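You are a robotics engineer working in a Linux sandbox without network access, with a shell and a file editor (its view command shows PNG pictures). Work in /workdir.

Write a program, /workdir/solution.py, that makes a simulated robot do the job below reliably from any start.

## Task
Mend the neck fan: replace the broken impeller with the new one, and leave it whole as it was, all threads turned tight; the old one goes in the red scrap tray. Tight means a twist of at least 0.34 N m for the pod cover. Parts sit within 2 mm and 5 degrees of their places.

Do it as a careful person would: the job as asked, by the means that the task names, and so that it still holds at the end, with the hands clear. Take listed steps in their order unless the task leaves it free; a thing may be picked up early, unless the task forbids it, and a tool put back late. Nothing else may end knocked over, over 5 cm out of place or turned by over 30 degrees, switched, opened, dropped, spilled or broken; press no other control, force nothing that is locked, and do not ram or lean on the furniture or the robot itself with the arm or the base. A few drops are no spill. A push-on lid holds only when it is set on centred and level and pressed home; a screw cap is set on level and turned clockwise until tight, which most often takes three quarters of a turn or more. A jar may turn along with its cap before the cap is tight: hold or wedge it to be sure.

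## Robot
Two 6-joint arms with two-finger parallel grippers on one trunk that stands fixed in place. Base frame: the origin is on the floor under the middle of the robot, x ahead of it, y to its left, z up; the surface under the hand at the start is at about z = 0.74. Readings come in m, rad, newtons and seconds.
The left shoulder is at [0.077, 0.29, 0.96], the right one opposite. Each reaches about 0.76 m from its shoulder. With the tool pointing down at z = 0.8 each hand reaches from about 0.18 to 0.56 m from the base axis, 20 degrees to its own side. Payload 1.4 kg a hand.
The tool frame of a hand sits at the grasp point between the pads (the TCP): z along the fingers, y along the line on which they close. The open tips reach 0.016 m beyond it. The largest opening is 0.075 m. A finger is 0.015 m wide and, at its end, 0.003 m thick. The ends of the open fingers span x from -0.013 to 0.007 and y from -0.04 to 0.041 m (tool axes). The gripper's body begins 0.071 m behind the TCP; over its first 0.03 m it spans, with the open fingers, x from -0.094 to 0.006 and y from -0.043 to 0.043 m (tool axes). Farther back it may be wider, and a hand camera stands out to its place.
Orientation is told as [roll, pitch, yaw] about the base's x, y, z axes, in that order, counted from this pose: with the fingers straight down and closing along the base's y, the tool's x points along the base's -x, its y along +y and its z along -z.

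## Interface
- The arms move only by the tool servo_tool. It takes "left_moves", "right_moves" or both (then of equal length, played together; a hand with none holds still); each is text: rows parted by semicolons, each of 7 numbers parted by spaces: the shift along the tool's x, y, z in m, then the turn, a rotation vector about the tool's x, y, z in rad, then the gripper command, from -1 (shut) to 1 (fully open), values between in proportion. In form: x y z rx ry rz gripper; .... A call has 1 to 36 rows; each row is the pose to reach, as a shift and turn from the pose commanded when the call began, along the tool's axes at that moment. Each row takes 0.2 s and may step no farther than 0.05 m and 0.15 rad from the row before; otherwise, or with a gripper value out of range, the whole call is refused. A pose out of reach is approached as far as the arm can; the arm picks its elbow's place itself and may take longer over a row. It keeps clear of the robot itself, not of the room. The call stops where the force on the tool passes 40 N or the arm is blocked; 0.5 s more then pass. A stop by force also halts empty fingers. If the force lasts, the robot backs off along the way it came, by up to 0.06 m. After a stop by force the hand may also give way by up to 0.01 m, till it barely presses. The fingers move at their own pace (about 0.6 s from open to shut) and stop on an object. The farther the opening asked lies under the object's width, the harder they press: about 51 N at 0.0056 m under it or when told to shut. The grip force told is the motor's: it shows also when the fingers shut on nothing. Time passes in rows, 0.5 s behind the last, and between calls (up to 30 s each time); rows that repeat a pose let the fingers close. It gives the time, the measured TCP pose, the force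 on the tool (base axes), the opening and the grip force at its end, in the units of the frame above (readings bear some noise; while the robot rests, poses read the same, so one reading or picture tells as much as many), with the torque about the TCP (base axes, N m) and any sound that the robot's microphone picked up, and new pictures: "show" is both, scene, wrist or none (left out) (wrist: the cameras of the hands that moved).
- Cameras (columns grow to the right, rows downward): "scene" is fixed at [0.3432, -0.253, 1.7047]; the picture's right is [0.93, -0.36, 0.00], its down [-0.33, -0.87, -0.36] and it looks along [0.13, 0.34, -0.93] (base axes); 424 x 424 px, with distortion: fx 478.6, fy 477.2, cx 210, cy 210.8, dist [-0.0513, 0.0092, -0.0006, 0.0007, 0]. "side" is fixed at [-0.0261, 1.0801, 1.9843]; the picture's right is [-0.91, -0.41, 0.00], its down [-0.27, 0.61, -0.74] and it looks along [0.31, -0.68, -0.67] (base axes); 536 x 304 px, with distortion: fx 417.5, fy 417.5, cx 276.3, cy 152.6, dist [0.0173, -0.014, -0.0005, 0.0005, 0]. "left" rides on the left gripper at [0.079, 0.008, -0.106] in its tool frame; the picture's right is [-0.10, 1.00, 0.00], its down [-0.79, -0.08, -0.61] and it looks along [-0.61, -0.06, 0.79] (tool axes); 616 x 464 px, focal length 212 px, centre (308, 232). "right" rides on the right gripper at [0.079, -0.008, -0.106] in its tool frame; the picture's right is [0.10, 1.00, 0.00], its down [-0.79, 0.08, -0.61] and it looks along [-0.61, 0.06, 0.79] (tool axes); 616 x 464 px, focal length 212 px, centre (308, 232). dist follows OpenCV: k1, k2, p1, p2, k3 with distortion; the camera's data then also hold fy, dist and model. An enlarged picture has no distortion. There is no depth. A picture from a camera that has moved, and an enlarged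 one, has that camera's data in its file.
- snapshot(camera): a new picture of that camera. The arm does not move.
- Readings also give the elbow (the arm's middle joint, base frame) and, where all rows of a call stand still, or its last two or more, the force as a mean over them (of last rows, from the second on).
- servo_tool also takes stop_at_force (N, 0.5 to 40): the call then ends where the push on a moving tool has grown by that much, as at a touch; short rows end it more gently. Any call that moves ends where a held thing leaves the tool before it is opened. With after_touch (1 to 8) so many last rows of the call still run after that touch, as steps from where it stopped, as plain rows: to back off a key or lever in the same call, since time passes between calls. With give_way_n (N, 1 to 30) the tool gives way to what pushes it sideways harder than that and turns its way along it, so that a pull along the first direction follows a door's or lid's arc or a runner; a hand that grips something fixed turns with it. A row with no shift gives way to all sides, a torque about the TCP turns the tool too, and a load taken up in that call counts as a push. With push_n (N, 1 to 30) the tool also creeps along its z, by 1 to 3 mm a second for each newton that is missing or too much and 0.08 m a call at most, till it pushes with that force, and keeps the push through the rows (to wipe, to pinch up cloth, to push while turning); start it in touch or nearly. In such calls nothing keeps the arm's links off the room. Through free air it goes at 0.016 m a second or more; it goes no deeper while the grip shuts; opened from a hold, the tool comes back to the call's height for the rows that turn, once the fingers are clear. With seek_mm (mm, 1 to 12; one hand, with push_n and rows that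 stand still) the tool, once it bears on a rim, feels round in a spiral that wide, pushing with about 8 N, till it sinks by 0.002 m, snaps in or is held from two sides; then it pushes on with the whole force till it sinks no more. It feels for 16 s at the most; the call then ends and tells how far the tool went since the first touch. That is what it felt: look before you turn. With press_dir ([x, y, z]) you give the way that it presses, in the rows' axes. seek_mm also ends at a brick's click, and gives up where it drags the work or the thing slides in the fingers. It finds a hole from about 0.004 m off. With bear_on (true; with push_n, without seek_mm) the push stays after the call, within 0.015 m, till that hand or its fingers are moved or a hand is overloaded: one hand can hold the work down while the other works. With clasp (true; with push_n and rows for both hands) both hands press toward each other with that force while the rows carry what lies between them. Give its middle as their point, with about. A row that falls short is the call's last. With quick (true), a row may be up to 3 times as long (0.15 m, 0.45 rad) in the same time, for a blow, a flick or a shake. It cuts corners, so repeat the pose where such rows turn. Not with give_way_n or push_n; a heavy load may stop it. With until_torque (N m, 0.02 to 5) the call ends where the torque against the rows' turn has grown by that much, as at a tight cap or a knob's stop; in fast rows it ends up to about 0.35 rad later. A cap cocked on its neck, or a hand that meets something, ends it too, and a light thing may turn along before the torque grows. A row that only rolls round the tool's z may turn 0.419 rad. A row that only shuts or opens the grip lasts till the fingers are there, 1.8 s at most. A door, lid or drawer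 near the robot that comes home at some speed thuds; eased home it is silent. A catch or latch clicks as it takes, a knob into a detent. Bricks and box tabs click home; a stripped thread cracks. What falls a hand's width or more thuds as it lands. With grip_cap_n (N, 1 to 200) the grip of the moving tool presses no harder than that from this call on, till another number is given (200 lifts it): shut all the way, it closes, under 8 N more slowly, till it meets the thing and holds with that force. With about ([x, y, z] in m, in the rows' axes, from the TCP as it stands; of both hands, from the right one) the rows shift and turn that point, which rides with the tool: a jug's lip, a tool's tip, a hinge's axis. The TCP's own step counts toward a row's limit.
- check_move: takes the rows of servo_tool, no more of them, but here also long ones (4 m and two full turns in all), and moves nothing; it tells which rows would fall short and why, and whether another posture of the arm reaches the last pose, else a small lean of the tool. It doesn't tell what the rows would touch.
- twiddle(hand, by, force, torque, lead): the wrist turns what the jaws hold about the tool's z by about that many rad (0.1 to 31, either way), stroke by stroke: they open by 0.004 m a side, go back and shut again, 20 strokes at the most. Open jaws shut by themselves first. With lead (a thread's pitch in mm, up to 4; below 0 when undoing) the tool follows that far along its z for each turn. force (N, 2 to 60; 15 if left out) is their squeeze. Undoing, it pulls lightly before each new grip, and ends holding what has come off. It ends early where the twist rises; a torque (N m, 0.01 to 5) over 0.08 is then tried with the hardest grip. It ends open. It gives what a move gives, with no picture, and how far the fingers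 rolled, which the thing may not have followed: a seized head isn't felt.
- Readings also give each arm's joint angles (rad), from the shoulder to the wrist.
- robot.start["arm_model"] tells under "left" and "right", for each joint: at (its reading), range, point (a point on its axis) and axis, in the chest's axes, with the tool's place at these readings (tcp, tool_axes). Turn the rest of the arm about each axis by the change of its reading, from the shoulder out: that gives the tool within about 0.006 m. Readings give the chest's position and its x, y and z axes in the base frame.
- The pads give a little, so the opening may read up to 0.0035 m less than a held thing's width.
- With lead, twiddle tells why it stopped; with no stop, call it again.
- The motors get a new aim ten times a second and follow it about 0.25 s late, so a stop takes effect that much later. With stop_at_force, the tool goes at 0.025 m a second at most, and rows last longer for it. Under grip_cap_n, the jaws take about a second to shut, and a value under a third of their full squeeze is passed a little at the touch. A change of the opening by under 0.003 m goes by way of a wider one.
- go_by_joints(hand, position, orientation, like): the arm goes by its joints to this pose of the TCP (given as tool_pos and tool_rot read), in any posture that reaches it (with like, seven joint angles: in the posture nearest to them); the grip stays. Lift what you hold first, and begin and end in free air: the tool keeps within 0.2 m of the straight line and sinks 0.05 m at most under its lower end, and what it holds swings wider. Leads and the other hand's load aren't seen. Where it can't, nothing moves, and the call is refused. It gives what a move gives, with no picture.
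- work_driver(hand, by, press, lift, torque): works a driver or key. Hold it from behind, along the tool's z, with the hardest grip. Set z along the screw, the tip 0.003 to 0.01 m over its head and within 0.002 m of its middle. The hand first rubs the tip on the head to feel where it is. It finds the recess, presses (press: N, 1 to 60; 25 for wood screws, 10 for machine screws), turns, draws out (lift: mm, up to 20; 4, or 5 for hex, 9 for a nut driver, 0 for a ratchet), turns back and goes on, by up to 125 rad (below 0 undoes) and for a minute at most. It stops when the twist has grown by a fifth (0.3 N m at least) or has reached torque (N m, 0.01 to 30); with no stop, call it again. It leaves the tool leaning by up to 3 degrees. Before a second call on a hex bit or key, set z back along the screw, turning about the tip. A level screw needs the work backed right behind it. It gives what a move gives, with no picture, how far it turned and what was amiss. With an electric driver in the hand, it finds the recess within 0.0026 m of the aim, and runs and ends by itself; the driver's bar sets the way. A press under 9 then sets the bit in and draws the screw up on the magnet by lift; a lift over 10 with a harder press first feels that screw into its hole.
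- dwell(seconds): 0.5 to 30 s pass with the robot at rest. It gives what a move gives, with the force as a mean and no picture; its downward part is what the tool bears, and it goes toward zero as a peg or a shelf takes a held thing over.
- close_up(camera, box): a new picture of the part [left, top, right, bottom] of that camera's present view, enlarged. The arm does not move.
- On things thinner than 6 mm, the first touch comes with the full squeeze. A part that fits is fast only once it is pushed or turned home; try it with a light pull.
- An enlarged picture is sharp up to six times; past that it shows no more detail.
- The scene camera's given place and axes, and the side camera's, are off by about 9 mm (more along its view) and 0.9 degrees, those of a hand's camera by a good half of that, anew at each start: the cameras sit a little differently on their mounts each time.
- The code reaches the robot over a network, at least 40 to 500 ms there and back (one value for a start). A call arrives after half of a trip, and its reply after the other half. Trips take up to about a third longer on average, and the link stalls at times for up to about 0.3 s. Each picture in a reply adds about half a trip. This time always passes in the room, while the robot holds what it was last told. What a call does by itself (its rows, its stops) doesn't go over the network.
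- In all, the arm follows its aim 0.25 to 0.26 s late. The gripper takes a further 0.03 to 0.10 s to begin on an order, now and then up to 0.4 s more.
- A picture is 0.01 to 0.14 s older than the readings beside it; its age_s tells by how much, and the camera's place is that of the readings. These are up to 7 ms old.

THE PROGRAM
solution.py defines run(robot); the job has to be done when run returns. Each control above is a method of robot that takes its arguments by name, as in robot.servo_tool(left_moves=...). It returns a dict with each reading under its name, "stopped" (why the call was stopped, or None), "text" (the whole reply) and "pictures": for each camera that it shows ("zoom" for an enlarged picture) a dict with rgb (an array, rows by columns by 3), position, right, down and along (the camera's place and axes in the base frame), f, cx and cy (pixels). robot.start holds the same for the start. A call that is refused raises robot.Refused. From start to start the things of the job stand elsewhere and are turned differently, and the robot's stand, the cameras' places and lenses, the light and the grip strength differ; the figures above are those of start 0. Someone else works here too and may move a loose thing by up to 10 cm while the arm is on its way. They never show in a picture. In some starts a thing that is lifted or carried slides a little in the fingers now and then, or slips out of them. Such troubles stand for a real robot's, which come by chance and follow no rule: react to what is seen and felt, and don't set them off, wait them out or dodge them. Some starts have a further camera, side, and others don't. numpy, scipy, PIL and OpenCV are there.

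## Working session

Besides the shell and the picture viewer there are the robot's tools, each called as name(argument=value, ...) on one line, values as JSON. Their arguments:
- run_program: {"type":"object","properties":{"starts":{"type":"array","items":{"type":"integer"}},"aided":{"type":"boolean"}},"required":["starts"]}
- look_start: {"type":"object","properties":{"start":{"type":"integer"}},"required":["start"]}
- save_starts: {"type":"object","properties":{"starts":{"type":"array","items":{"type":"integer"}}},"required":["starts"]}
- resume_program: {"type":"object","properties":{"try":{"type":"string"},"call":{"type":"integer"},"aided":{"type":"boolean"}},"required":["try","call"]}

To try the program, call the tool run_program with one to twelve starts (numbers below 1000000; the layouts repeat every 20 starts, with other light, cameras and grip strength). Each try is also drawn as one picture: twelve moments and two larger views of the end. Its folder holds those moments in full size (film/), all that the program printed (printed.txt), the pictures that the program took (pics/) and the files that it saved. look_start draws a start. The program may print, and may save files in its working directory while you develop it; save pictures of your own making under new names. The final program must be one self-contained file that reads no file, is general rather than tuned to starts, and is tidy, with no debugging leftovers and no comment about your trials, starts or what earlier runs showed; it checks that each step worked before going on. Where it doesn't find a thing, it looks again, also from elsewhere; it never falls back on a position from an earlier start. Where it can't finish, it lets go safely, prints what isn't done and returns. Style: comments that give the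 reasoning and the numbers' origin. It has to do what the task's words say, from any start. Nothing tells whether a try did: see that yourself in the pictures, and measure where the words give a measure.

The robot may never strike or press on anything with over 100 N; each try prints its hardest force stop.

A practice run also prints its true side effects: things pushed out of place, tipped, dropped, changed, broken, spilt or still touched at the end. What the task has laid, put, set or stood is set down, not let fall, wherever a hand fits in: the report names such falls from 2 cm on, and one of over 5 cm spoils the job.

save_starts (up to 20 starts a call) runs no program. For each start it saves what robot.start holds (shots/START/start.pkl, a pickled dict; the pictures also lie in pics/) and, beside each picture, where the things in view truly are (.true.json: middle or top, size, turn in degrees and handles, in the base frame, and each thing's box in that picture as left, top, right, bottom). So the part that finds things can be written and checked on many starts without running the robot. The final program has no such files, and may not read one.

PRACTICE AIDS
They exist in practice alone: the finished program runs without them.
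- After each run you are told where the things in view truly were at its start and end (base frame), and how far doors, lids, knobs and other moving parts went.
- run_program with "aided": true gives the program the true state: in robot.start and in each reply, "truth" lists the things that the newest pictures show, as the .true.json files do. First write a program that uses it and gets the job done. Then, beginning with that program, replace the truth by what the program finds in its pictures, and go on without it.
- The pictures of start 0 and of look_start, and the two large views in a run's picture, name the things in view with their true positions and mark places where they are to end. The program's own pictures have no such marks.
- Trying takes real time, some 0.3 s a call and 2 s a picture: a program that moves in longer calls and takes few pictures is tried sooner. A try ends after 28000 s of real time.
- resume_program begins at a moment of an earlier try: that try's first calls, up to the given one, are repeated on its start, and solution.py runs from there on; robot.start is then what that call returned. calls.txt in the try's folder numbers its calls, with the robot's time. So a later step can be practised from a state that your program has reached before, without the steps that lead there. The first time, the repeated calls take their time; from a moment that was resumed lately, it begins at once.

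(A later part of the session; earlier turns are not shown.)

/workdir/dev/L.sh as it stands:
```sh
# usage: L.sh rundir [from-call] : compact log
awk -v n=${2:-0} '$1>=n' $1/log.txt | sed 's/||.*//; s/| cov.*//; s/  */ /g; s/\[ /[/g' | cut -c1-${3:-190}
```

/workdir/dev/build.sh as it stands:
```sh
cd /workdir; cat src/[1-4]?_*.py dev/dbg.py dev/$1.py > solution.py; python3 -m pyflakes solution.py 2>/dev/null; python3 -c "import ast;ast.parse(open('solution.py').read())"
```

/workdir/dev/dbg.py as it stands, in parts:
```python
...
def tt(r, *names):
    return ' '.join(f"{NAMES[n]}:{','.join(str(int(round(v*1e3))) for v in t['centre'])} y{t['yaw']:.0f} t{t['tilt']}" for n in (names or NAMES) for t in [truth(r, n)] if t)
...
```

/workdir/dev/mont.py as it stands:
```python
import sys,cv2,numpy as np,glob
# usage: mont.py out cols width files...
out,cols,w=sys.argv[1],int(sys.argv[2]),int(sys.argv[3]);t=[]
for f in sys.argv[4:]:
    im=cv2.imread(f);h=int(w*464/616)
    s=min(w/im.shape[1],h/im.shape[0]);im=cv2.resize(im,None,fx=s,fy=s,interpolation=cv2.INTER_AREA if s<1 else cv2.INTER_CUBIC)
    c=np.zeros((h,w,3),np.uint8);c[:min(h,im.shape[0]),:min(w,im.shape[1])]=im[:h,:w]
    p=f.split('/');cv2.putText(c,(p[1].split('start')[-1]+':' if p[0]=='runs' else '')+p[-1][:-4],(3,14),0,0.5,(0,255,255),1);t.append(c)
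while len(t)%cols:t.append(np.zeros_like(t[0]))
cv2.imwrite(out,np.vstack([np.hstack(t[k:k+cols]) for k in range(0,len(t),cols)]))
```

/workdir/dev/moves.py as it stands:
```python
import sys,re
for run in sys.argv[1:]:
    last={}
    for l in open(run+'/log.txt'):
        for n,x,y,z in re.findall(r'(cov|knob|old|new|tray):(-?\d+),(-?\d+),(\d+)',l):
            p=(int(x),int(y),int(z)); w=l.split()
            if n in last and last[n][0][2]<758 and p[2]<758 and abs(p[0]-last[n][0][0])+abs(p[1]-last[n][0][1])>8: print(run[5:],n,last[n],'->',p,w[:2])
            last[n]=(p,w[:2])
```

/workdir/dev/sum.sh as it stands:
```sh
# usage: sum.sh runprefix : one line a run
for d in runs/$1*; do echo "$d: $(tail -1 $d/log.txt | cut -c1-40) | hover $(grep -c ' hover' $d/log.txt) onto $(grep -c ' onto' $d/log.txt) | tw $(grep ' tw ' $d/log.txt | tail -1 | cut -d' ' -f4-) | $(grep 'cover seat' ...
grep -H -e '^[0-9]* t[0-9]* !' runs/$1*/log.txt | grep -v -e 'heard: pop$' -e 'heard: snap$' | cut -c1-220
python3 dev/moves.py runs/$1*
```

run_program(starts=[113,120,121,122,123,124,125,126,127,128,129,139], aided=true)

```text
start 113: the program ran to its end; ended at 356 s after 223 calls; force stops 0; side effects: none; picture: runs/029_start113/film.png
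truly, at the start (base frame, m): new impeller middle [0.314, 0.105, 0.752], turned -8.0 degrees; pod cover middle [0.455, 0.123, 0.78], turned -90.0 degrees; broken impeller middle [0.455, 0.123, 0.768], turned -90.0 degrees; red scrap tray top [0.533, -0.038, 0.744], turned -121.0 degrees; pink fan box middle [0.385, -0.226, 0.778], turned -91.0 degrees; neck fan body middle [0.522, 0.185, 0.769], turned -90.0 degrees; purple fan box middle [0.385, -0.312, 0.778], turned -90.0 degrees; red scrap tray middle [0.533, -0.038, 0.755], turned -121.0 degrees; scent pad middle [0.503, 0.505, 0.745], turned -90.0 degrees; white lead box middle [0.398, -0.391, 0.76], turned -89.0 degrees; yellow key middle [0.363, 0.575, 0.745], turned -90.0 degrees; blue cell middle [0.453, 0.573, 0.754], turned -90.0 degrees; shipping label middle [0.568, -0.34, 0.815], turned -90.0 degrees
truly, at the end (base frame, m): new impeller middle [0.454, 0.123, 0.768], turned 2.0 degrees; retaining knob middle [0.454, 0.123, 0.778], turned -81.0 degrees; pod cover middle [0.454, 0.123, 0.78], turned 53.0 degrees; broken impeller middle [0.537, -0.042, 0.756], turned -100.0 degrees; red scrap tray top [0.534, -0.038, 0.744], turned -121.0 degrees; purple fan box middle [0.385, -0.312, 0.778], turned -90.0 degrees; white lead box middle [0.398, -0.391, 0.76], turned -89.0 degrees; pink fan box middle [0.385, -0.226, 0.778], turned -91.0 degrees; fan carton left bottom flap middle [0.351, -0.55, 0.749], turned to 0.0 degrees (shut 90.0, open 0.0); fan carton front bottom flap middle [0.347, -0.57, 0.742], turned to 0.0 degrees (shut 90.0, open 0.0); fan carton left wall middle [0.448, -0.55, 0.749], turned to 2.0 degrees (shut 90.0, open 0.0); shipping label middle [0.568, -0.34, 0.815], turned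 -90.0 degrees; fan carton middle [0.448, -0.57, 0.742], turned -90.0 degrees; blue cell middle [0.453, 0.573, 0.754], turned -90.0 degrees; scent pad middle [0.503, 0.505, 0.745], turned -90.0 degrees; neck fan body middle [0.522, 0.183, 0.769], turned -92.0 degrees
truly, parts that move: fan carton left bottom flap turns from 90 (shut) to 0 (open) degrees: 0 at the start, 0 to 0 on the way, 0 at the end; fan carton front bottom flap turns from 90 (shut) to 0 (open) degrees: 0 at the start, 0 to 0 on the way, 0 at the end; fan carton left wall turns from 90 (shut) to 0 (open) degrees: 2 at the start, 2 to 2 on the way, 2 at the end; fan carton left top flap turns from 90 (shut) to 0 (open) degrees: 0 at the start, 0 to 0 on the way, 0 at the end; fan carton front top flap turns from 90 (shut) to 0 (open) degrees: 0 at the start, 0 to 0 on the way, 0 at the end

start 120: the program ran to its end; ended at 461 s after 224 calls; force stops 0; side effects: none; picture: runs/029_start120/film.png
truly, at the start (base frame, m): new impeller middle [0.411, -0.193, 0.752], turned -52.0 degrees; pod cover middle [0.455, 0.073, 0.78], turned -90.0 degrees; broken impeller middle [0.455, 0.073, 0.768], turned -90.0 degrees; red scrap tray top [0.591, -0.053, 0.744], turned -34.0 degrees; yellow key middle [0.363, 0.525, 0.745], turned -90.0 degrees; white key middle [0.363, 0.58, 0.745], turned -90.0 degrees; blue cell middle [0.453, 0.523, 0.754], turned -90.0 degrees; strap eye middle [0.356, 0.635, 0.749], turned -90.0 degrees; pink fan box middle [0.385, -0.276, 0.778], turned -91.0 degrees; key board middle [0.453, 0.612, 0.758], turned -90.0 degrees; scent pad middle [0.503, 0.455, 0.745], turned -90.0 degrees; purple fan box middle [0.385, -0.362, 0.778], turned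 -90.0 degrees; scent cap middle [0.568, 0.455, 0.745], turned -90.0 degrees; small rotor middle [0.568, 0.54, 0.751], turned -90.0 degrees; red scrap tray middle [0.591, -0.053, 0.755], turned -34.0 degrees; round motor middle [0.568, 0.625, 0.754], turned -90.0 degrees
truly, at the end (base frame, m): new impeller middle [0.454, 0.073, 0.768], turned -28.0 degrees; retaining knob middle [0.454, 0.073, 0.778], turned -88.0 degrees; pod cover middle [0.454, 0.073, 0.78], turned 71.0 degrees; broken impeller middle [0.59, -0.053, 0.756], turned -108.0 degrees; red scrap tray top [0.591, -0.053, 0.744], turned -34.0 degrees; purple fan box middle [0.385, -0.362, 0.778], turned -90.0 degrees; pink fan box middle [0.385, -0.276, 0.778], turned -91.0 degrees; white lead box middle [0.398, -0.441, 0.76], turned -89.0 degrees; blue cell middle [0.453, 0.523, 0.754], turned -90.0 degrees; scent pad middle [0.503, 0.455, 0.745], turned -90.0 degrees; shipping label middle [0.568, -0.39, 0.815], turned -90.0 degrees; strap eye middle [0.356, 0.635, 0.749], turned -90.0 degrees; fan carton left bottom flap middle [0.35, -0.6, 0.749], turned to 0.0 degrees (shut 90.0, open 0.0); key board middle [0.453, 0.612, 0.758], turned -90.0 degrees; fan carton front bottom flap middle [0.347, -0.62, 0.742], turned to 0.0 degrees (shut 90.0, open 0.0); scent cap middle [0.568, 0.455, 0.745], turned -90.0 degrees
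truly, parts that move: fan carton left bottom flap turns from 90 (shut) to 0 (open) degrees: 0 at the start, 0 to 0 on the way, 0 at the end; fan carton front bottom flap turns from 90 (shut) to 0 (open) degrees: 0 at the start, 0 to 0 on the way, 0 at the end; fan carton left wall turns from 90 (shut) to 0 (open) degrees: 2 at the start, 2 to 2 on the way, 2 at the end

start 121: the program ran to its end; ended at 365 s after 223 calls; force stops 0; side effects: none; picture: runs/029_start121/film.png
truly, at the start (base frame, m): new impeller middle [0.312, -0.146, 0.752], turned 43.0 degrees; pod cover middle [0.455, -0.027, 0.78], turned -90.0 degrees; broken impeller middle [0.455, -0.027, 0.768], turned -90.0 degrees; red scrap tray top [0.531, -0.19, 0.744], turned -89.0 degrees; pink fan box middle [0.385, -0.376, 0.778], turned -91.0 degrees; red scrap tray middle [0.531, -0.19, 0.755], turned -89.0 degrees; neck fan body middle [0.522, 0.035, 0.769], turned -90.0 degrees; purple fan box middle [0.385, -0.462, 0.778], turned -90.0 degrees
truly, at the end (base frame, m): new impeller middle [0.454, -0.027, 0.768], turned 42.0 degrees; retaining knob middle [0.454, -0.027, 0.778], turned -91.0 degrees; pod cover middle [0.454, -0.027, 0.78], turned 48.0 degrees; broken impeller middle [0.53, -0.19, 0.756], turned -112.0 degrees; red scrap tray top [0.531, -0.19, 0.744], turned -89.0 degrees; pink fan box middle [0.385, -0.376, 0.778], turned -91.0 degrees; purple fan box middle [0.385, -0.462, 0.778], turned -90.0 degrees; yellow key middle [0.363, 0.425, 0.745], turned -90.0 degrees; blue cell middle [0.453, 0.423, 0.754], turned -90.0 degrees; strap eye middle [0.356, 0.535, 0.749], turned -90.0 degrees; white lead box middle [0.398, -0.541, 0.76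], turned -89.0 degrees; scent pad middle [0.503, 0.355, 0.745], turned -90.0 degrees; shipping label middle [0.568, -0.49, 0.815], turned -90.0 degrees; scent cap middle [0.568, 0.355, 0.745], turned -90.0 degrees; small rotor middle [0.568, 0.44, 0.751], turned -90.0 degrees; red scrap tray middle [0.531, -0.19, 0.755], turned -89.0 degrees
truly, parts that move: fan carton left bottom flap turns from 90 (shut) to 0 (open) degrees: 0 at the start, 0 to 0 on the way, 0 at the end; fan carton front bottom flap turns from 90 (shut) to 0 (open) degrees: 0 at the start, 0 to 0 on the way, 0 at the end; fan carton left wall turns from 90 (shut) to 0 (open) degrees: 2 at the start, 2 to 2 on the way, 2 at the end

start 122: the program ran to its end; ended at 409 s after 243 calls; force stops 0; side effects: none; picture: runs/029_start122/film.png
truly, at the start (base frame, m): new impeller middle [0.416, -0.053, 0.752], turned -107.0 degrees; pod cover middle [0.455, 0.023, 0.78], turned -90.0 degrees; broken impeller middle [0.455, 0.023, 0.768], turned -90.0 degrees; red scrap tray top [0.563, -0.17, 0.744], turned -73.0 degrees; pink fan box middle [0.385, -0.326, 0.778], turned -91.0 degrees; neck fan body middle [0.522, 0.085, 0.769], turned -90.0 degrees; purple fan box middle [0.385, -0.412, 0.778], turned -90.0 degrees; red scrap tray middle [0.563, -0.17, 0.755], turned -73.0 degrees; scent pad middle [0.503, 0.405, 0.745], turned -90.0 degrees; yellow key middle [0.363, 0.475, 0.745], turned -90.0 degrees; white lead box middle [0.398, -0.491, 0.76], turned -89.0 degrees; blue cell middle [0.453, 0.473, 0.754], turned -90.0 degrees; shipping label middle [0.568, -0.44, 0.815], turned -90.0 degrees; scent cap middle [0.568, 0.405, 0.745], turned -90.0 degrees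; white key middle [0.363, 0.53, 0.745], turned -90.0 degrees
truly, at the end (base frame, m): new impeller middle [0.454, 0.023, 0.768], turned -102.0 degrees; retaining knob middle [0.454, 0.023, 0.778], turned -78.0 degrees; pod cover middle [0.454, 0.023, 0.78], turned 41.0 degrees; broken impeller middle [0.562, -0.171, 0.756], turned -114.0 degrees; red scrap tray top [0.563, -0.17, 0.744], turned -73.0 degrees; pink fan box middle [0.385, -0.326, 0.778], turned -91.0 degrees; purple fan box middle [0.385, -0.412, 0.778], turned -90.0 degrees; white lead box middle [0.398, -0.491, 0.76], turned -89.0 degrees; scent pad middle [0.503, 0.405, 0.745], turned -90.0 degrees; shipping label middle [0.568, -0.44, 0.815], turned -90.0 degrees; fan carton left bottom flap middle [0.35, -0.65, 0.749], turned to 0.0 degrees (shut 90.0, open 0.0); scent cap middle [0.568, 0.405, 0.745], turned -90.0 degrees; small rotor middle [0.568, 0.49, 0.751], turned -90.0 degrees; fan carton front bottom flap middle [0.347, -0.67, 0.742], turned to 0.0 degrees (shut 90.0, open 0.0); label feeder middle [0.594, -0.44, 0.777], turned -90.0 degrees; red scrap tray middle [0.563, -0.17, 0.755], turned -73.0 degrees
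truly, parts that move: fan carton left bottom flap turns from 90 (shut) to 0 (open) degrees: 0 at the start, 0 to 0 on the way, 0 at the end; fan carton front bottom flap turns from 90 (shut) to 0 (open) degrees: 0 at the start, 0 to 0 on the way, 0 at the end; fan carton left wall turns from 90 (shut) to 0 (open) degrees: 2 at the start, 2 to 2 on the way, 2 at the end

start 123: the program ran to its end; ended at 366 s after 224 calls; force stops 0; side effects: none; picture: runs/029_start123/film.png
truly, at the start (base frame, m): new impeller middle [0.367, 0.03, 0.752], turned -85.0 degrees; pod cover middle [0.455, 0.123, 0.78], turned -90.0 degrees; broken impeller middle [0.455, 0.123, 0.768], turned -90.0 degrees; red scrap tray top [0.543, 0.0, 0.744], turned 16.0 degrees; pink fan box middle [0.385, -0.226, 0.778], turned -91.0 degrees; neck fan body middle [0.522, 0.185, 0.769], turned -90.0 degrees; red scrap tray middle [0.543, 0.0, 0.755], turned 16.0 degrees; purple fan box middle [0.385, -0.312, 0.778], turned -90.0 degrees; scent pad middle [0.503, 0.505, 0.745], turned -90.0 degrees; yellow key middle [0.363, 0.575, 0.745], turned -90.0 degrees; blue cell middle [0.453, 0.573, 0.754], turned -90.0 degrees; white lead box middle [0.398, -0.391, 0.76], turned -89.0 degrees; scent cap middle [0.568, 0.505, 0.745], turned -90.0 degrees; shipping label middle [0.568, -0.34, 0.815], turned -90.0 degrees; white key middle [0.363, 0.63, 0.745], turned -90.0 degrees
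truly, at the end (base frame, m): new impeller middle [0.454, 0.123, 0.768], turned -71.0 degrees; retaining knob middle [0.454, 0.123, 0.778], turned -86.0 degrees; pod cover middle [0.454, 0.123, 0.78], turned 42.0 degrees; broken impeller middle [0.54, -0.005, 0.756], turned -97.0 degrees; red scrap tray top [0.543, 0.0, 0.744], turned 16.0 degrees; purple fan box middle [0.385, -0.312, 0.778], turned -90.0 degrees; white lead box middle [0.398, -0.391, 0.76], turned -89.0 degrees; pink fan box middle [0.385, -0.226, 0.778], turned -91.0 degrees; fan carton left bottom flap middle [0.35, -0.55, 0.749], turned to 0.0 degrees (shut 90.0, open 0.0); fan carton front bottom flap middle [0.347, -0.57, 0.742], turned to 0.0 degrees (shut 90.0, open 0.0); fan carton left wall middle [0.448, -0.55, 0.749], turned to 2.0 degrees (shut 90.0, open 0.0); shipping label middle [0.568, -0.34, 0.815], turned -90.0 degrees; fan carton middle [0.448, -0.57, 0.742], turned -90.0 degrees; blue cell middle [0.453, 0.573, 0.754], turned -90.0 degrees; scent pad middle [0.503, 0.505, 0.745], turned -90.0 degrees; neck fan body middle [0.522, 0.183, 0.769], turned -92.0 degrees
truly, parts that move: fan carton left bottom flap turns from 90 (shut) to 0 (open) degrees: 0 at the start, 0 to 0 on the way, 0 at the end; fan carton front bottom flap turns from 90 (shut) to 0 (open) degrees: 0 at the start, 0 to 0 on the way, 0 at the end; fan carton left wall turns from 90 (shut) to 0 (open) degrees: 2 at the start, 2 to 2 on the way, 2 at the end; fan carton left top flap turns from 90 (shut) to 0 (open) degrees: 0 at the start, 0 to 0 on the way, 0 at the end; fan carton front top flap turns from 90 (shut) to 0 (open) degrees: 0 at the start, 0 to 0 on the way, 0 at the end

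start 124: the program ran to its end; ended at 832 s after 363 calls; force stops 0; side effects: none; picture: runs/029_start124/film.png
truly, at the start (base frame, m): new impeller middle [0.328, -0.103, 0.752], turned -34.0 degrees; pod cover middle [0.455, 0.023, 0.78], turned -90.0 degrees; broken impeller middle [0.455, 0.023, 0.768], turned -90.0 degrees; red scrap tray top [0.512, -0.112, 0.744], turned 105.0 degrees; pink fan box middle [0.385, -0.326, 0.778], turned -91.0 degrees; red scrap tray middle [0.512, -0.112, 0.755], turned 105.0 degrees; neck fan body middle [0.522, 0.085, 0.769], turned -90.0 degrees; purple fan box middle [0.385, -0.412, 0.778], turned -90.0 degrees; scent pad middle [0.503, 0.405, 0.745], turned -90.0 degrees; yellow key middle [0.363, 0.475, 0.745], turned -90.0 degrees; white lead box middle [0.398, -0.491, 0.76], turned -89.0 degrees; shipping label middle [0.568, -0.44, 0.815], turned -90.0 degrees; blue cell middle [0.453, 0.473, 0.754], turned -90.0 degrees; scent cap middle [0.568, 0.405, 0.745], turned -90.0 degrees
truly, at the end (base frame, m): new impeller middle [0.454, 0.023, 0.768], turned -14.0 degrees; retaining knob middle [0.454, 0.023, 0.778], turned -77.0 degrees; pod cover middle [0.454, 0.023, 0.78], turned 37.0 degrees; broken impeller middle [0.511, -0.111, 0.756], turned -105.0 degrees; red scrap tray top [0.512, -0.112, 0.744], turned 105.0 degrees; pink fan box middle [0.385, -0.326, 0.778], turned -91.0 degrees; purple fan box middle [0.385, -0.412, 0.778], turned -90.0 degrees; white lead box middle [0.398, -0.491, 0.76], turned -89.0 degrees; blue cell middle [0.453, 0.473, 0.754], turned -90.0 degrees; scent pad middle [0.503, 0.405, 0.745], turned -90.0 degrees; shipping label middle [0.568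, -0.44, 0.815], turned -90.0 degrees; key board middle [0.453, 0.562, 0.758], turned -90.0 degrees; fan carton left bottom flap middle [0.35, -0.65, 0.749], turned to 0.0 degrees (shut 90.0, open 0.0); scent cap middle [0.568, 0.405, 0.745], turned -90.0 degrees; label feeder middle [0.594, -0.44, 0.777], turned -90.0 degrees; fan carton front bottom flap middle [0.347, -0.67, 0.742], turned to 0.0 degrees (shut 90.0, open 0.0)
truly, parts that move: fan carton left bottom flap turns from 90 (shut) to 0 (open) degrees: 0 at the start, 0 to 0 on the way, 0 at the end; fan carton front bottom flap turns from 90 (shut) to 0 (open) degrees: 0 at the start, 0 to 0 on the way, 0 at the end; fan carton left wall turns from 90 (shut) to 0 (open) degrees: 2 at the start, 2 to 2 on the way, 2 at the end
Mishap: the new impeller could not be picked up
Mishap: the new impeller could not be picked up

start 125: the program ran to its end; ended at 346 s after 222 calls; force stops 0; side effects: none; picture: runs/029_start125/film.png
truly, at the start (base frame, m): new impeller middle [0.319, -0.065, 0.752], turned -59.0 degrees; pod cover middle [0.455, -0.027, 0.78], turned -90.0 degrees; broken impeller middle [0.455, -0.027, 0.768], turned -90.0 degrees; red scrap tray top [0.538, -0.173, 0.744], turned 30.0 degrees; pink fan box middle [0.385, -0.376, 0.778], turned -91.0 degrees; purple fan box middle [0.385, -0.462, 0.778], turned -90.0 degrees; red scrap tray middle [0.538, -0.173, 0.755], turned 30.0 degrees; neck fan body middle [0.522, 0.035, 0.769], turned -90.0 degrees; shipping label middle [0.568, -0.49, 0.815], turned -90.0 degrees; white lead box middle [0.398, -0.541, 0.76], turned -89.0 degrees; scent pad middle [0.503, 0.355, 0.745], turned -90.0 degrees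; yellow key middle [0.363, 0.425, 0.745], turned -90.0 degrees; blue cell middle [0.453, 0.423, 0.754], turned -90.0 degrees; label feeder middle [0.594, -0.49, 0.777], turned -90.0 degrees; scent cap middle [0.568, 0.355, 0.745], turned -90.0 degrees; white key middle [0.363, 0.48, 0.745], turned -90.0 degrees
truly, at the end (base frame, m): new impeller middle [0.454, -0.027, 0.768], turned -87.0 degrees; retaining knob middle [0.454, -0.027, 0.778], turned -92.0 degrees; pod cover middle [0.454, -0.027, 0.78], turned 61.0 degrees; broken impeller middle [0.538, -0.173, 0.756], turned -110.0 degrees; red scrap tray top [0.538, -0.173, 0.744], turned 30.0 degrees; pink fan box middle [0.385, -0.376, 0.778], turned -91.0 degrees; yellow key middle [0.363, 0.425, 0.745], turned -90.0 degrees; purple fan box middle [0.385, -0.462, 0.778], turned -90.0 degrees; strap eye middle [0.356, 0.535, 0.749], turned -90.0 degrees; blue cell middle [0.453, 0.423, 0.754], turned -90.0 degrees; white lead box middle [0.398, -0.541, 0.76], turned -89.0 degrees; key board middle [0.453, 0.512, 0.758], turned -90.0 degrees; scent pad middle [0.503, 0.355, 0.745], turned -90.0 degrees; shipping label middle [0.568, -0.49, 0.815], turned -90.0 degrees; scent cap middle [0.568, 0.355, 0.745], turned -90.0 degrees; small rotor middle [0.568, 0.44, 0.751], turned -90.0 degrees
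truly, parts that move: fan carton left bottom flap turns from 90 (shut) to 0 (open) degrees: 0 at the start, 0 to 0 on the way, 0 at the end; fan carton front bottom flap turns from 90 (shut) to 0 (open) degrees: 0 at the start, 0 to 0 on the way, 0 at the end

start 126: the program ran to its end; ended at 460 s after 277 calls; force stops 0; side effects: none; picture: runs/029_start126/film.png
truly, at the start (base frame, m): new impeller middle [0.386, 0.012, 0.752], turned 174.0 degrees; pod cover middle [0.455, 0.073, 0.78], turned -90.0 degrees; broken impeller middle [0.455, 0.073, 0.768], turned -90.0 degrees; red scrap tray top [0.583, -0.076, 0.744], turned -70.0 degrees; yellow key middle [0.363, 0.525, 0.745], turned -90.0 degrees; pink fan box middle [0.385, -0.276, 0.778], turned -91.0 degrees; white key middle [0.363, 0.58, 0.745], turned -90.0 degrees; strap eye middle [0.355, 0.635, 0.749], turned -90.0 degrees; blue cell middle [0.453, 0.523, 0.754], turned -90.0 degrees; key board middle [0.453, 0.612, 0.758], turned -90.0 degrees; purple fan box middle [0.385, -0.362, 0.778], turned -90.0 degrees; scent pad middle [0.503, 0.455, 0.745], turned -90.0 degrees; red scrap tray middle [0.583, -0.076, 0.755], turned -70.0 degrees; neck fan body middle [0.522, 0.135, 0.769], turned -90.0 degrees; scent cap middle [0.568, 0.455, 0.745], turned -90.0 degrees; small rotor middle [0.568, 0.54, 0.751], turned -90.0 degrees
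truly, at the end (base frame, m): new impeller middle [0.454, 0.073, 0.768], turned -177.0 degrees; retaining knob middle [0.454, 0.073, 0.778], turned -88.0 degrees; pod cover middle [0.454, 0.073, 0.78], turned 1.0 degrees; broken impeller middle [0.584, -0.08, 0.756], turned -114.0 degrees; red scrap tray top [0.584, -0.076, 0.744], turned -70.0 degrees; purple fan box middle [0.385, -0.362, 0.778], turned -90.0 degrees; pink fan box middle [0.385, -0.276, 0.778], turned -91.0 degrees; white lead box middle [0.398, -0.441, 0.76], turned -89.0 degrees; scent pad middle [0.503, 0.455, 0.745], turned -90.0 degrees; shipping label middle [0.568, -0.39, 0.815], turned -90.0 degrees; strap eye middle [0.355, 0.635, 0.749], turned -90.0 degrees; fan carton left bottom flap middle [0.351, -0.6, 0.749], turned to 0.0 degrees (shut 90.0, open 0.0); key board middle [0.453, 0.612, 0.758], turned -90.0 degrees; fan carton front bottom flap middle [0.347, -0.62, 0.742], turned to 0.0 degrees (shut 90.0, open 0.0); scent cap middle [0.568, 0.455, 0.745], turned -90.0 degrees; label feeder middle [0.594, -0.39, 0.777], turned -90.0 degrees
truly, parts that move: fan carton left bottom flap turns from 90 (shut) to 0 (open) degrees: 0 at the start, 0 to 0 on the way, 0 at the end; fan carton front bottom flap turns from 90 (shut) to 0 (open) degrees: 0 at the start, 0 to 0 on the way, 0 at the end; fan carton left wall turns from 90 (shut) to 0 (open) degrees: 2 at the start, 2 to 2 on the way, 2 at the end; fan carton left top flap turns from 90 (shut) to 0 (open) degrees: 0 at the start, 0 to 0 on the way, 0 at the end; fan carton front top flap turns from 90 (shut) to 0 (open) degrees: 0 at the start, 0 to 0 on the way, 0 at the end

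start 127: the program ran to its end; ended at 139 s after 73 calls; force stops 0; side effects: none; picture: runs/029_start127/film.png
truly, at the start (base frame, m): new impeller middle [0.428, 0.1, 0.752], turned -150.0 degrees; pod cover middle [0.505, 0.023, 0.78], turned -90.0 degrees; broken impeller middle [0.505, 0.023, 0.768], turned -90.0 degrees; red scrap tray top [0.539, -0.163, 0.744], turned -120.0 degrees; pink fan box middle [0.435, -0.326, 0.778], turned -91.0 degrees; red scrap tray middle [0.539, -0.163, 0.755], turned -120.0 degrees; neck fan body middle [0.572, 0.085, 0.769], turned -90.0 degrees; purple fan box middle [0.435, -0.412, 0.778], turned -90.0 degrees; yellow key middle [0.413, 0.475, 0.745], turned -90.0 degrees; scent pad middle [0.553, 0.405, 0.745], turned -90.0 degrees; blue cell middle [0.503, 0.473, 0.754], turned -90.0 degrees; white lead box middle [0.448, -0.491, 0.76], turned -89.0 degrees
truly, at the end (base frame, m): new impeller middle [0.428, 0.1, 0.752], turned -150.0 degrees; retaining knob middle [0.508, 0.023, 0.778], turned -88.0 degrees; pod cover middle [0.493, 0.029, 0.778], turned 61.0 degrees; broken impeller middle [0.507, 0.023, 0.768], turned -89.0 degrees; red scrap tray top [0.539, -0.163, 0.744], turned -120.0 degrees; pink fan box middle [0.435, -0.326, 0.778], turned -91.0 degrees; purple fan box middle [0.435, -0.412, 0.778], turned -90.0 degrees; white lead box middle [0.448, -0.491, 0.76], turned -89.0 degrees; blue cell middle [0.503, 0.473, 0.754], turned -90.0 degrees; scent pad middle [0.553, 0.405, 0.745], turned -90.0 degrees; key board middle [0.503, 0.562, 0.758], turned -90.0 degrees; red scrap tray middle [0.539, -0.163, 0.755], turned -120.0 degrees; shipping label middle [0.618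, -0.44, 0.815], turned -90.0 degrees; fan carton left bottom flap middle [0.4, -0.65, 0.749], turned to 0.0 degrees (shut 90.0, open 0.0); scent cap middle [0.618, 0.405, 0.745], turned -90.0 degrees; fan carton front bottom flap middle [0.397, -0.67, 0.742], turned to 0.0 degrees (shut 90.0, open 0.0)
truly, parts that move: fan carton left bottom flap turns from 90 (shut) to 0 (open) degrees: 0 at the start, 0 to 0 on the way, 0 at the end; fan carton front bottom flap turns from 90 (shut) to 0 (open) degrees: 0 at the start, 0 to 0 on the way, 0 at the end; fan carton left wall turns from 90 (shut) to 0 (open) degrees: 2 at the start, 2 to 2 on the way, 2 at the end
Mishap: the cover is not level on the pod
Mishap: the cover was not found on the pod
Mishap: the cover was not found on the pod
Mishap: the cover was not found on the pod
Not done: unscrew the pod's cover
Not done: pull the knob off
Not done: put the broken impeller in the tray
Not done: put the new impeller on the shaft
Not done: press the knob home
Not done: screw the cover tight
Not done: see that the broken impeller is still in the tray

start 128: the program ran to its end; ended at 417 s after 223 calls; force stops 0; side effects: none; picture: runs/029_start128/film.png
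truly, at the start (base frame, m): new impeller middle [0.379, 0.002, 0.752], turned 75.0 degrees; pod cover middle [0.405, 0.123, 0.78], turned -90.0 degrees; broken impeller middle [0.405, 0.123, 0.768], turned -90.0 degrees; red scrap tray top [0.508, -0.022, 0.744], turned -98.0 degrees; neck fan body middle [0.472, 0.185, 0.769], turned -90.0 degrees; pink fan box middle [0.335, -0.226, 0.778], turned -91.0 degrees; red scrap tray middle [0.508, -0.022, 0.755], turned -98.0 degrees; purple fan box middle [0.335, -0.312, 0.778], turned -90.0 degrees; scent pad middle [0.453, 0.505, 0.745], turned -90.0 degrees; shipping label middle [0.518, -0.34, 0.815], turned -90.0 degrees; white lead box middle [0.348, -0.391, 0.76], turned -89.0 degrees; scent cap middle [0.518, 0.505, 0.745], turned -90.0 degrees; blue cell middle [0.403, 0.573, 0.754], turned -90.0 degrees; yellow key middle [0.313, 0.575, 0.745], turned -90.0 degrees; leaflet middle [0.733, 0.051, 0.873], turned -102.0 degrees; label feeder middle [0.544, -0.34, 0.777], turned -90.0 degrees
truly, at the end (base frame, m): new impeller middle [0.404, 0.123, 0.768], turned 87.0 degrees; retaining knob middle [0.404, 0.123, 0.778], turned -87.0 degrees; pod cover middle [0.404, 0.123, 0.78], turned 40.0 degrees; broken impeller middle [0.511, -0.021, 0.756], turned -104.0 degrees; red scrap tray top [0.508, -0.022, 0.744], turned -98.0 degrees; purple fan box middle [0.335, -0.312, 0.778], turned -90.0 degrees; white lead box middle [0.348, -0.391, 0.76], turned -89.0 degrees; pink fan box middle [0.335, -0.226, 0.778], turned -91.0 degrees; fan carton left bottom flap middle [0.3, -0.55, 0.749], turned to 0.0 degrees (shut 90.0, open 0.0); fan carton front bottom flap middle [0.297, -0.57, 0.742], turned to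 0.0 degrees (shut 90.0, open 0.0); shipping label middle [0.518, -0.34, 0.815], turned -90.0 degrees; fan carton left wall middle [0.398, -0.55, 0.749], turned to 2.0 degrees (shut 90.0, open 0.0); fan carton middle [0.398, -0.57, 0.742], turned -90.0 degrees; scent pad middle [0.453, 0.505, 0.745], turned -90.0 degrees; label feeder middle [0.544, -0.34, 0.777], turned -90.0 degrees; blue cell middle [0.403, 0.573, 0.754], turned -90.0 degrees
truly, parts that move: fan carton left bottom flap turns from 90 (shut) to 0 (open) degrees: 0 at the start, 0 to 0 on the way, 0 at the end; fan carton front bottom flap turns from 90 (shut) to 0 (open) degrees: 0 at the start, 0 to 0 on the way, 0 at the end; fan carton left wall turns from 90 (shut) to 0 (open) degrees: 2 at the start, 2 to 2 on the way, 2 at the end; fan carton left top flap turns from 90 (shut) to 0 (open) degrees: 0 at the start, 0 to 0 on the way, 0 at the end; fan carton front top flap turns from 90 (shut) to 0 (open) degrees: 0 at the start, 0 to 0 on the way, 0 at the end

start 129: the program ran to its end; ended at 354 s after 223 calls; force stops 0; side effects: none; picture: runs/029_start129/film.png
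truly, at the start (base frame, m): new impeller middle [0.331, 0.001, 0.752], turned 114.0 degrees; pod cover middle [0.455, 0.023, 0.78], turned -90.0 degrees; broken impeller middle [0.455, 0.023, 0.768], turned -90.0 degrees; red scrap tray top [0.477, -0.114, 0.744], turned 90.0 degrees; pink fan box middle [0.385, -0.326, 0.778], turned -91.0 degrees; red scrap tray middle [0.477, -0.114, 0.755], turned 90.0 degrees; neck fan body middle [0.522, 0.085, 0.769], turned -90.0 degrees; purple fan box middle [0.385, -0.412, 0.778], turned -90.0 degrees; scent pad middle [0.503, 0.405, 0.745], turned -90.0 degrees; yellow key middle [0.363, 0.475, 0.745], turned -90.0 degrees; blue cell middle [0.453, 0.473, 0.754], turned -90.0 degrees; white lead box middle [0.398, -0.491, 0.76], turned -89.0 degrees; scent cap middle [0.568, 0.405, 0.745], turned -90.0 degrees; shipping label middle [0.568, -0.44, 0.815], turned -90.0 degrees; white key middle [0.363, 0.53, 0.745], turned -90.0 degrees
truly, at the end (base frame, m): new impeller middle [0.454, 0.023, 0.769], turned 125.0 degrees; retaining knob middle [0.454, 0.023, 0.778], turned -80.0 degrees; pod cover middle [0.454, 0.023, 0.781], turned 40.0 degrees; broken impeller middle [0.476, -0.119, 0.756], turned -104.0 degrees; red scrap tray top [0.477, -0.114, 0.744], turned 90.0 degrees; pink fan box middle [0.385, -0.326, 0.778], turned -91.0 degrees; purple fan box middle [0.385, -0.412, 0.778], turned -90.0 degrees; yellow key middle [0.363, 0.475, 0.745], turned -90.0 degrees; white lead box middle [0.398, -0.491, 0.76], turned -89.0 degrees; blue cell middle [0.453, 0.473, 0.754], turned -90.0 degrees; scent pad middle [0.503, 0.405, 0.745], turned -90.0 degrees; shipping label middle [0.568, -0.44, 0.815], turned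 -90.0 degrees; fan carton left bottom flap middle [0.35, -0.65, 0.749], turned to 0.0 degrees (shut 90.0, open 0.0); scent cap middle [0.568, 0.405, 0.745], turned -90.0 degrees; red scrap tray middle [0.477, -0.114, 0.755], turned 90.0 degrees; small rotor middle [0.568, 0.49, 0.751], turned -90.0 degrees
truly, parts that move: fan carton left bottom flap turns from 90 (shut) to 0 (open) degrees: 0 at the start, 0 to 0 on the way, 0 at the end; fan carton front bottom flap turns from 90 (shut) to 0 (open) degrees: 0 at the start, 0 to 0 on the way, 0 at the end; fan carton left wall turns from 90 (shut) to 0 (open) degrees: 2 at the start, 2 to 2 on the way, 2 at the end

start 139: the program ran to its end; ended at 452 s after 251 calls; force stops 1, the hardest at 40 N; side effects: none; picture: runs/029_start139/film.png
truly, at the start (base frame, m): new impeller middle [0.355, 0.002, 0.752], turned -156.0 degrees; pod cover middle [0.455, 0.123, 0.78], turned -90.0 degrees; broken impeller middle [0.455, 0.123, 0.768], turned -90.0 degrees; red scrap tray top [0.488, -0.011, 0.744], turned -155.0 degrees; pink fan box middle [0.385, -0.226, 0.778], turned -91.0 degrees; neck fan body middle [0.522, 0.185, 0.769], turned -90.0 degrees; red scrap tray middle [0.488, -0.011, 0.755], turned -155.0 degrees; purple fan box middle [0.385, -0.312, 0.778], turned -90.0 degrees; scent pad middle [0.503, 0.505, 0.745], turned -90.0 degrees; yellow key middle [0.363, 0.575, 0.745], turned -90.0 degrees; blue cell middle [0.453, 0.573, 0.754], turned -90.0 degrees; white lead box middle [0.398, -0.391, 0.76], turned -89.0 degrees; scent cap middle [0.568, 0.505, 0.745], turned -90.0 degrees
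truly, at the end (base frame, m): new impeller middle [0.454, 0.123, 0.768], turned -135.0 degrees; retaining knob middle [0.454, 0.123, 0.778], turned -55.0 degrees; pod cover middle [0.454, 0.123, 0.78], turned 56.0 degrees; broken impeller middle [0.485, -0.009, 0.756], turned -101.0 degrees; red scrap tray top [0.488, -0.011, 0.744], turned -155.0 degrees; purple fan box middle [0.385, -0.312, 0.778], turned -90.0 degrees; white lead box middle [0.398, -0.391, 0.76], turned -89.0 degrees; pink fan box middle [0.385, -0.226, 0.778], turned -91.0 degrees; fan carton left bottom flap middle [0.35, -0.55, 0.749], turned to 0.0 degrees (shut 90.0, open 0.0); fan carton front bottom flap middle [0.347, -0.57, 0.742], turned to 0.0 degrees (shut 90.0, open 0.0); fan carton left wall middle [0.448, -0.55, 0.749], turned to 2.0 degrees (shut 90.0, open 0.0); shipping label middle [0.568, -0.34, 0.815], turned -90.0 degrees; fan carton middle [0.448, -0.57, 0.742], turned -90.0 degrees; blue cell middle [0.453, 0.573, 0.754], turned -90.0 degrees; scent pad middle [0.503, 0.505, 0.745], turned -90.0 degrees; neck fan body middle [0.522, 0.183, 0.769], turned -92.0 degrees
truly, parts that move: fan carton left bottom flap turns from 90 (shut) to 0 (open) degrees: 0 at the start, 0 to 0 on the way, 0 at the end; fan carton front bottom flap turns from 90 (shut) to 0 (open) degrees: 0 at the start, 0 to 0 on the way, 0 at the end; fan carton left wall turns from 90 (shut) to 0 (open) degrees: 2 at the start, 2 to 2 on the way, 2 at the end; fan carton left top flap turns from 90 (shut) to 0 (open) degrees: 0 at the start, 0 to 0 on the way, 0 at the end
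```

```bash
cd /workdir; sh dev/sum.sh 029; sh dev/L.sh runs/029_start127 34 260; grep TROUBLE runs/029_start127/log.txt | head -2
```

```text
runs/029_start113: 222 t351 CHECKPOINT c7 | hover 23 onto 2 | tw 100 0.73 | [-3.66 -0.28  0.78] | 
runs/029_start120: 223 t455 CHECKPOINT c7 | hover 23 onto 2 | tw 100 0.92 | [-4.07 -0.82  0.76] | 
runs/029_start121: 222 t361 CHECKPOINT c7 | hover 23 onto 2 | tw 100 0.72 | [-0.14 -1.88  0.74] | 
runs/029_start122: 239 t401 CHECKPOINT c7 | hover 25 onto 2 | tw 101 0.81 | [-1.59 -2.71  1.1 ] | 
runs/029_start123: 223 t361 CHECKPOINT c7 | hover 23 onto 2 | tw 101 0.91 | [-4.44 -0.57  1.19] | 
runs/029_start124: 362 t827 CHECKPOINT c7 | hover 20 onto 2 | tw 101 0.93 | [-1.72 -2.51  1.23] | Mishap: the new impeller could not be picked up;Mishap: the new impeller could not be picked up;
runs/029_start125: 221 t342 CHECKPOINT c7 | hover 24 onto 2 | tw 98 0.74 | [-1.13 -0.83  1.17] | 
runs/029_start126: 276 t454 CHECKPOINT c7 | hover 37 onto 2 | tw 171 0.79 | [-4.11 -0.3   1.05] | 
runs/029_start127: 72 t134 TROUBLE the cover was not found  | hover 2 onto 0 | tw  |  | Mishap: the cover is not level on the pod;Mishap: the cover was not found on the pod;Mishap: the cover was not found on the pod;Mishap: the cover was not found on the pod;Not done: unscrew the pod's cover;Not done: pull the knob off;Not done: put the broken impeller in the tray;Not done: put the new
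runs/029_start128: 222 t411 CHECKPOINT c7 | hover 24 onto 2 | tw 101 1.18 | [-2.61 -1.81  1.44] | 
runs/029_start129: 222 t350 CHECKPOINT c7 | hover 24 onto 2 | tw 101 0.78 | [-1.11 -2.65  1.94] | 
runs/029_start139: 250 t447 CHECKPOINT c7 | hover 20 onto 2 | tw 100 0.72 | [-4.52 -1.37  0.79] | 
runs/029_start139/log.txt:202 t376 ! stopped in row 2 (left hand): the force on the tool passed its limit at 40 N (the readings are from after the stop); the commanded pose is n
029_start121 cov ((357, -48, 752), ['171', 't286']) -> (370, 9, 752) ['173', 't291']
029_start123 cov ((357, 136, 752), ['174', 't290']) -> (373, 221, 752) ['176', 't295']
029_start125 new ((319, -65, 752), ['115', 't193']) -> (360, 5, 752) ['117', 't198']
029_start139 knob ((386, 69, 750), ['176', 't333']) -> (441, 53, 750) ['178', 't338']
35 t59 likely new impeller [(0.45, array([0.44, 0.08])), (0.32, array([0.54, 0.01])), (0.23, array([0.52, -0.4 ])), (0.22, array([0.46, -0.4 ]))] 
36 t59 locate new impeller [438.34 78.37 735.23] [60, 38, 6, 12] 0.59 0.0262 
36 t59 CHECKPOINT c0
36 t59 choice cover left 0.0 20.0 -3.9437
39 t71 locate cover [514.98 -0.79 768.7 ] [27, 77] 0.74 0.0013 
41 t72 locate cover [514.59 -1.04 769.12] [29, 73] 0.73 0.0002 
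41 t72 hover [0.49 0.73 -1.02]
43 t74 locate cover [514.76 -1.05 768.91] [28, 75] 0.74 0.0017 
43 t74 hover [0.45 -0.08 0.07]
45 t77 locate cover [514.47 -1.61 768.92] [33, 75] 0.77 0.0025 
45 t77 round [-0.34 -0.09 0.22]
46 t79 shut 0.0588 | F [1.8 -2.6 1.8] Mz -0.04 w 0.0588 tcp [513.62 1.84 795.79] cmd-read [-0.46 0.27 -0.33]
47 t82 undo -0.07 | F [-6.4 4.8 1.7] Mz -0.07 w 0.0588 tcp [512.04 -2.9 796.87] cmd-read [-1.48 0.66 -0.44]
50 t87 locate cover [516.3 -0.91 769.77] [34, 74] 0.77 0.0013 
52 t90 shut 0.0584 | F [-0.5 -0.5 -0.8] Mz 0.02 w 0.0584 tcp [514.74 2.55 793.65] cmd-read [0.93 -0.06 2.58]
53 t94 undo -0.08 | F [-8.9 5.6 0.2] Mz -0.08 w 0.0584 tcp [512.47 -1.58 797.1 ] cmd-read [0.35 0.63 0.07]
56 t98 locate cover [505.13 -5.41 769.13] [6, 17] 0.16 -0.009 
57 t98 TROUBLE the cover is not level on the pod cov:486,29,781 y60 t53 old:507,23,768 y-89 t0 new:428,100,752 y-150 t0 body:573,87,769 y-89 t0 tray:539,-163,755 y-120 t0
61 t107 choice cover left 0.0 20.0 -3.9347
63 t113 locate cover [524.75 10.79 770.9 ] [4, 12] 0.11 -0.017 
64 t113 TROUBLE the cover was not found on the pod cov:493,29,778 y61 t39 knob:508,23,778 y-88 t0 old:507,23,768 y-89 t0 new:428,100,752 y-150 t0 body:573,87,769 y-88 t0 tray:539,-163,755 y-120 t0
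65 t118 choice cover left 0.0 20.0 -3.9347
67 t123 locate cover [516.07 -7.03 771.51] [6, 14] 0.14 -0.0052 
68 t123 TROUBLE the cover was not found on the pod cov:493,29,778 y61 t39 knob:508,23,778 y-88 t0 old:507,23,768 y-89 t0 new:428,100,752 y-150 t0 body:573,87,769 y-88 t0 tray:539,-163,755 y-120 t0
69 t129 choice cover left 0.0 20.0 -3.9347
71 t134 locate cover [512.06 -9.92 770.02] [6, 14] 0.14 -0.0134 
72 t134 TROUBLE the cover was not found on the pod cov:493,29,778 y61 t39 knob:508,23,778 y-88 t0 old:507,23,768 y-89 t0 new:428,100,752 y-150 t0 body:573,87,769 y-88 t0 tray:539,-163,755 y-120 t0
57 t98 TROUBLE the cover is not level on the pod cov:486,29,781 y60 t53 old:507,23,768 y-89 t0 new:428,100,752 y-150 t0 body:573,87,769 y-89 t0 tray:539,-163,755 y-120 t0
64 t113 TROUBLE the cover was not found on the pod cov:493,29,778 y61 t39 knob:508,23,778 y-88 t0 old:507,23,768 y-89 t0 new:428,100,752 y-150 t0 body:573,87,769 y-88 t0 tray:539,-163,755 y-120 t0
```

```bash
cd /workdir; ls runs/029_start127/d/*.jpg | tail -12; python3 dev/mont.py v/a.png 3 480 $(ls runs/029_start127/d/*locate.jpg | tail -6)
```

```text
runs/029_start127/d/033_tray.jpg
runs/029_start127/d/035_likely.jpg
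runs/029_start127/d/036_locate.jpg
runs/029_start127/d/039_locate.jpg
runs/029_start127/d/041_locate.jpg
runs/029_start127/d/043_locate.jpg
runs/029_start127/d/045_locate.jpg
runs/029_start127/d/050_locate.jpg
runs/029_start127/d/056_locate.jpg
runs/029_start127/d/063_locate.jpg
runs/029_start127/d/067_locate.jpg
runs/029_start127/d/071_locate.jpg
```

View /workdir/v/a.png

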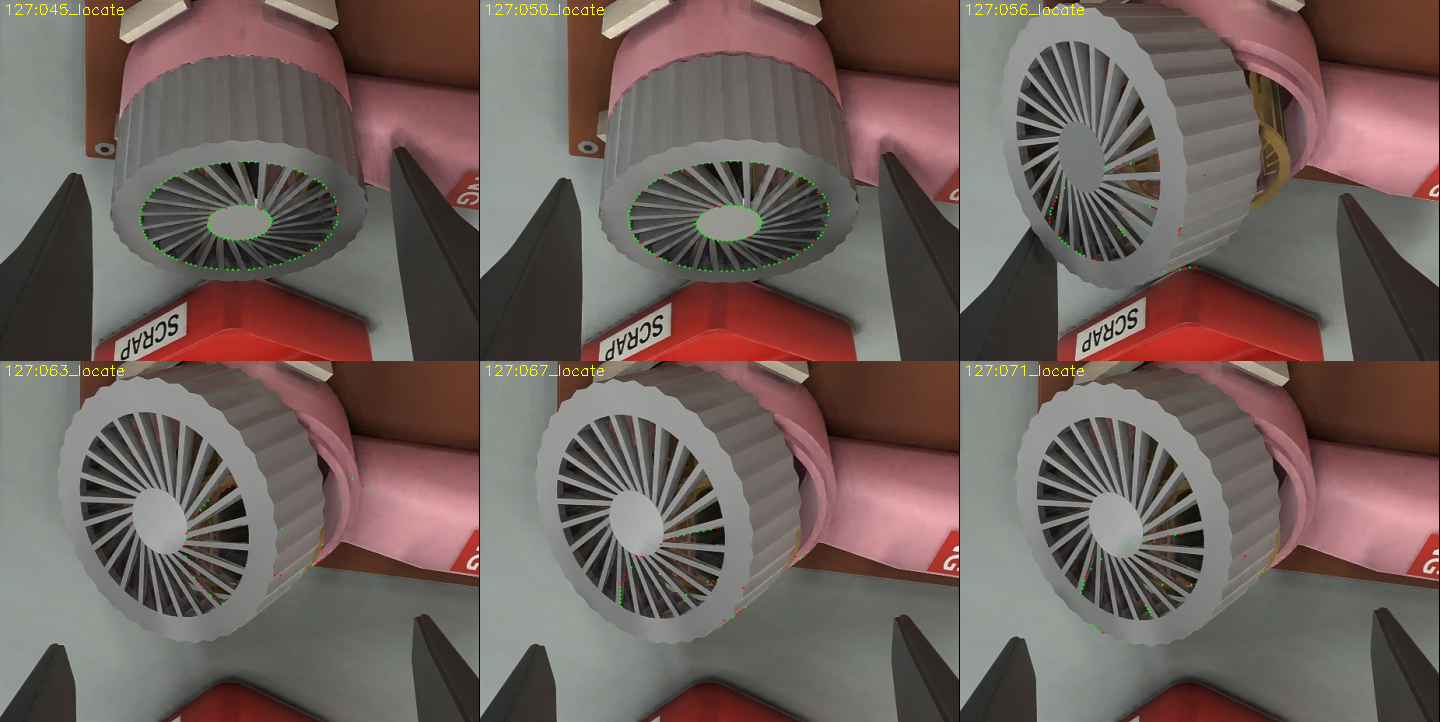

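```bash
cd /workdir; sed -n 50,57p runs/029_start127/calls.txt | cut -c1-420; cat dev/r2.py; ls dev
```

```text
50 87.2 s close_up
51 88.3 s servo_tool
52 90.3 s servo_tool
53 93.5 s servo_tool
54 95.1 s servo_tool
55 98.3 s servo_tool
56 98.3 s close_up
57 98.6 s snapshot
def run(robot):
    job = load('/workdir/runs/022_start5/c5.pkl', Counter(robot))
    job.cover.force = 45
    job.put_cover_on()
    arm, first, last = job.stroke
    cover = job.cover
    def state(tag):
        r = job.robot.snapshot(camera='scene'); note(tag, tt(r, 'pod cover', 'neck fan body'), 'Mz', arm.twist, 'yaw', round(yaw_of(arm.tool @ pose(FINGERS_DOWN)) / DEG, 1), arm.force)
    def regrip(d):
        grasp = arm.grasp; arm.open(); job.twist(arm, 0, d, 0); arm.shut(cover.force); arm.held, arm.grasp = cover, grasp
    def creep(d, n, stop):
        for k in range(n):
            job.twist(arm, 0, d * DEG, 0, free=False); state('tw')
            if abs(arm.twist) > stop: break
    state('start')
    job.twist(arm, 0, -60 * DEG, -.6 * MM, free=False); state('60')
    regrip(45 * DEG); state('regrip')
    creep(-4, 16, 0.62)
    regrip(0); state('regrip')
    creep(3, 14, 0.9)
    regrip(0); state('regrip')
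    job.twist(arm, 0, -50 * DEG, 0, free=False, until_torque=0.5); state('until')
    arm.open(); state('end'); arm.go(raised(arm.tool, .03))
L.sh
__pycache__
b1.py
b2.py
b3.py
b4.py
b5.py
ba1.pkl
base.py
build.sh
dbg.py
e1.py
e2.py
e3.py
e4.py
e5.py
f1.py
f2.py
g1.py
g2.py
g3.py
g4.py
h1.py
h2.py
h3.py
i1.py
i2.py
i3.py
i4.py
i5.py
i6.py
j1.py
j2.py
k2.py
kin.py
lib.py
mont.py
moves.py
p1.py
p2.py
r0.py
r1.py
r2.py
sum.sh
vis0.py
x0.py
x1.py
x2.py
x3.py
x4.py
x5.py
x6.py
x7.py
```

```bash
cd /workdir; cat > dev/r3.py <<'E'
def run(robot):
    def st(tag):
        r = robot.snapshot(camera='left'); print(tag, tt(r, 'pod cover', 'neck fan body', 'broken impeller'))
        robot.close_up(camera='left', box=[208, 150, 408, 300])
    print({k: v for k, v in robot.start.items() if k.startswith('left')})
    st('53')
    r = robot.servo_tool(left_moves='0 0 0 0 0 0 1; 0 0 0 0 0 0 1')
    print({k: v for k, v in r.items() if k.startswith('left')})
    st('open')
    robot.dwell(seconds=2)
    st('later')
E
sh dev/build.sh r3
```

```text
(no output)
```

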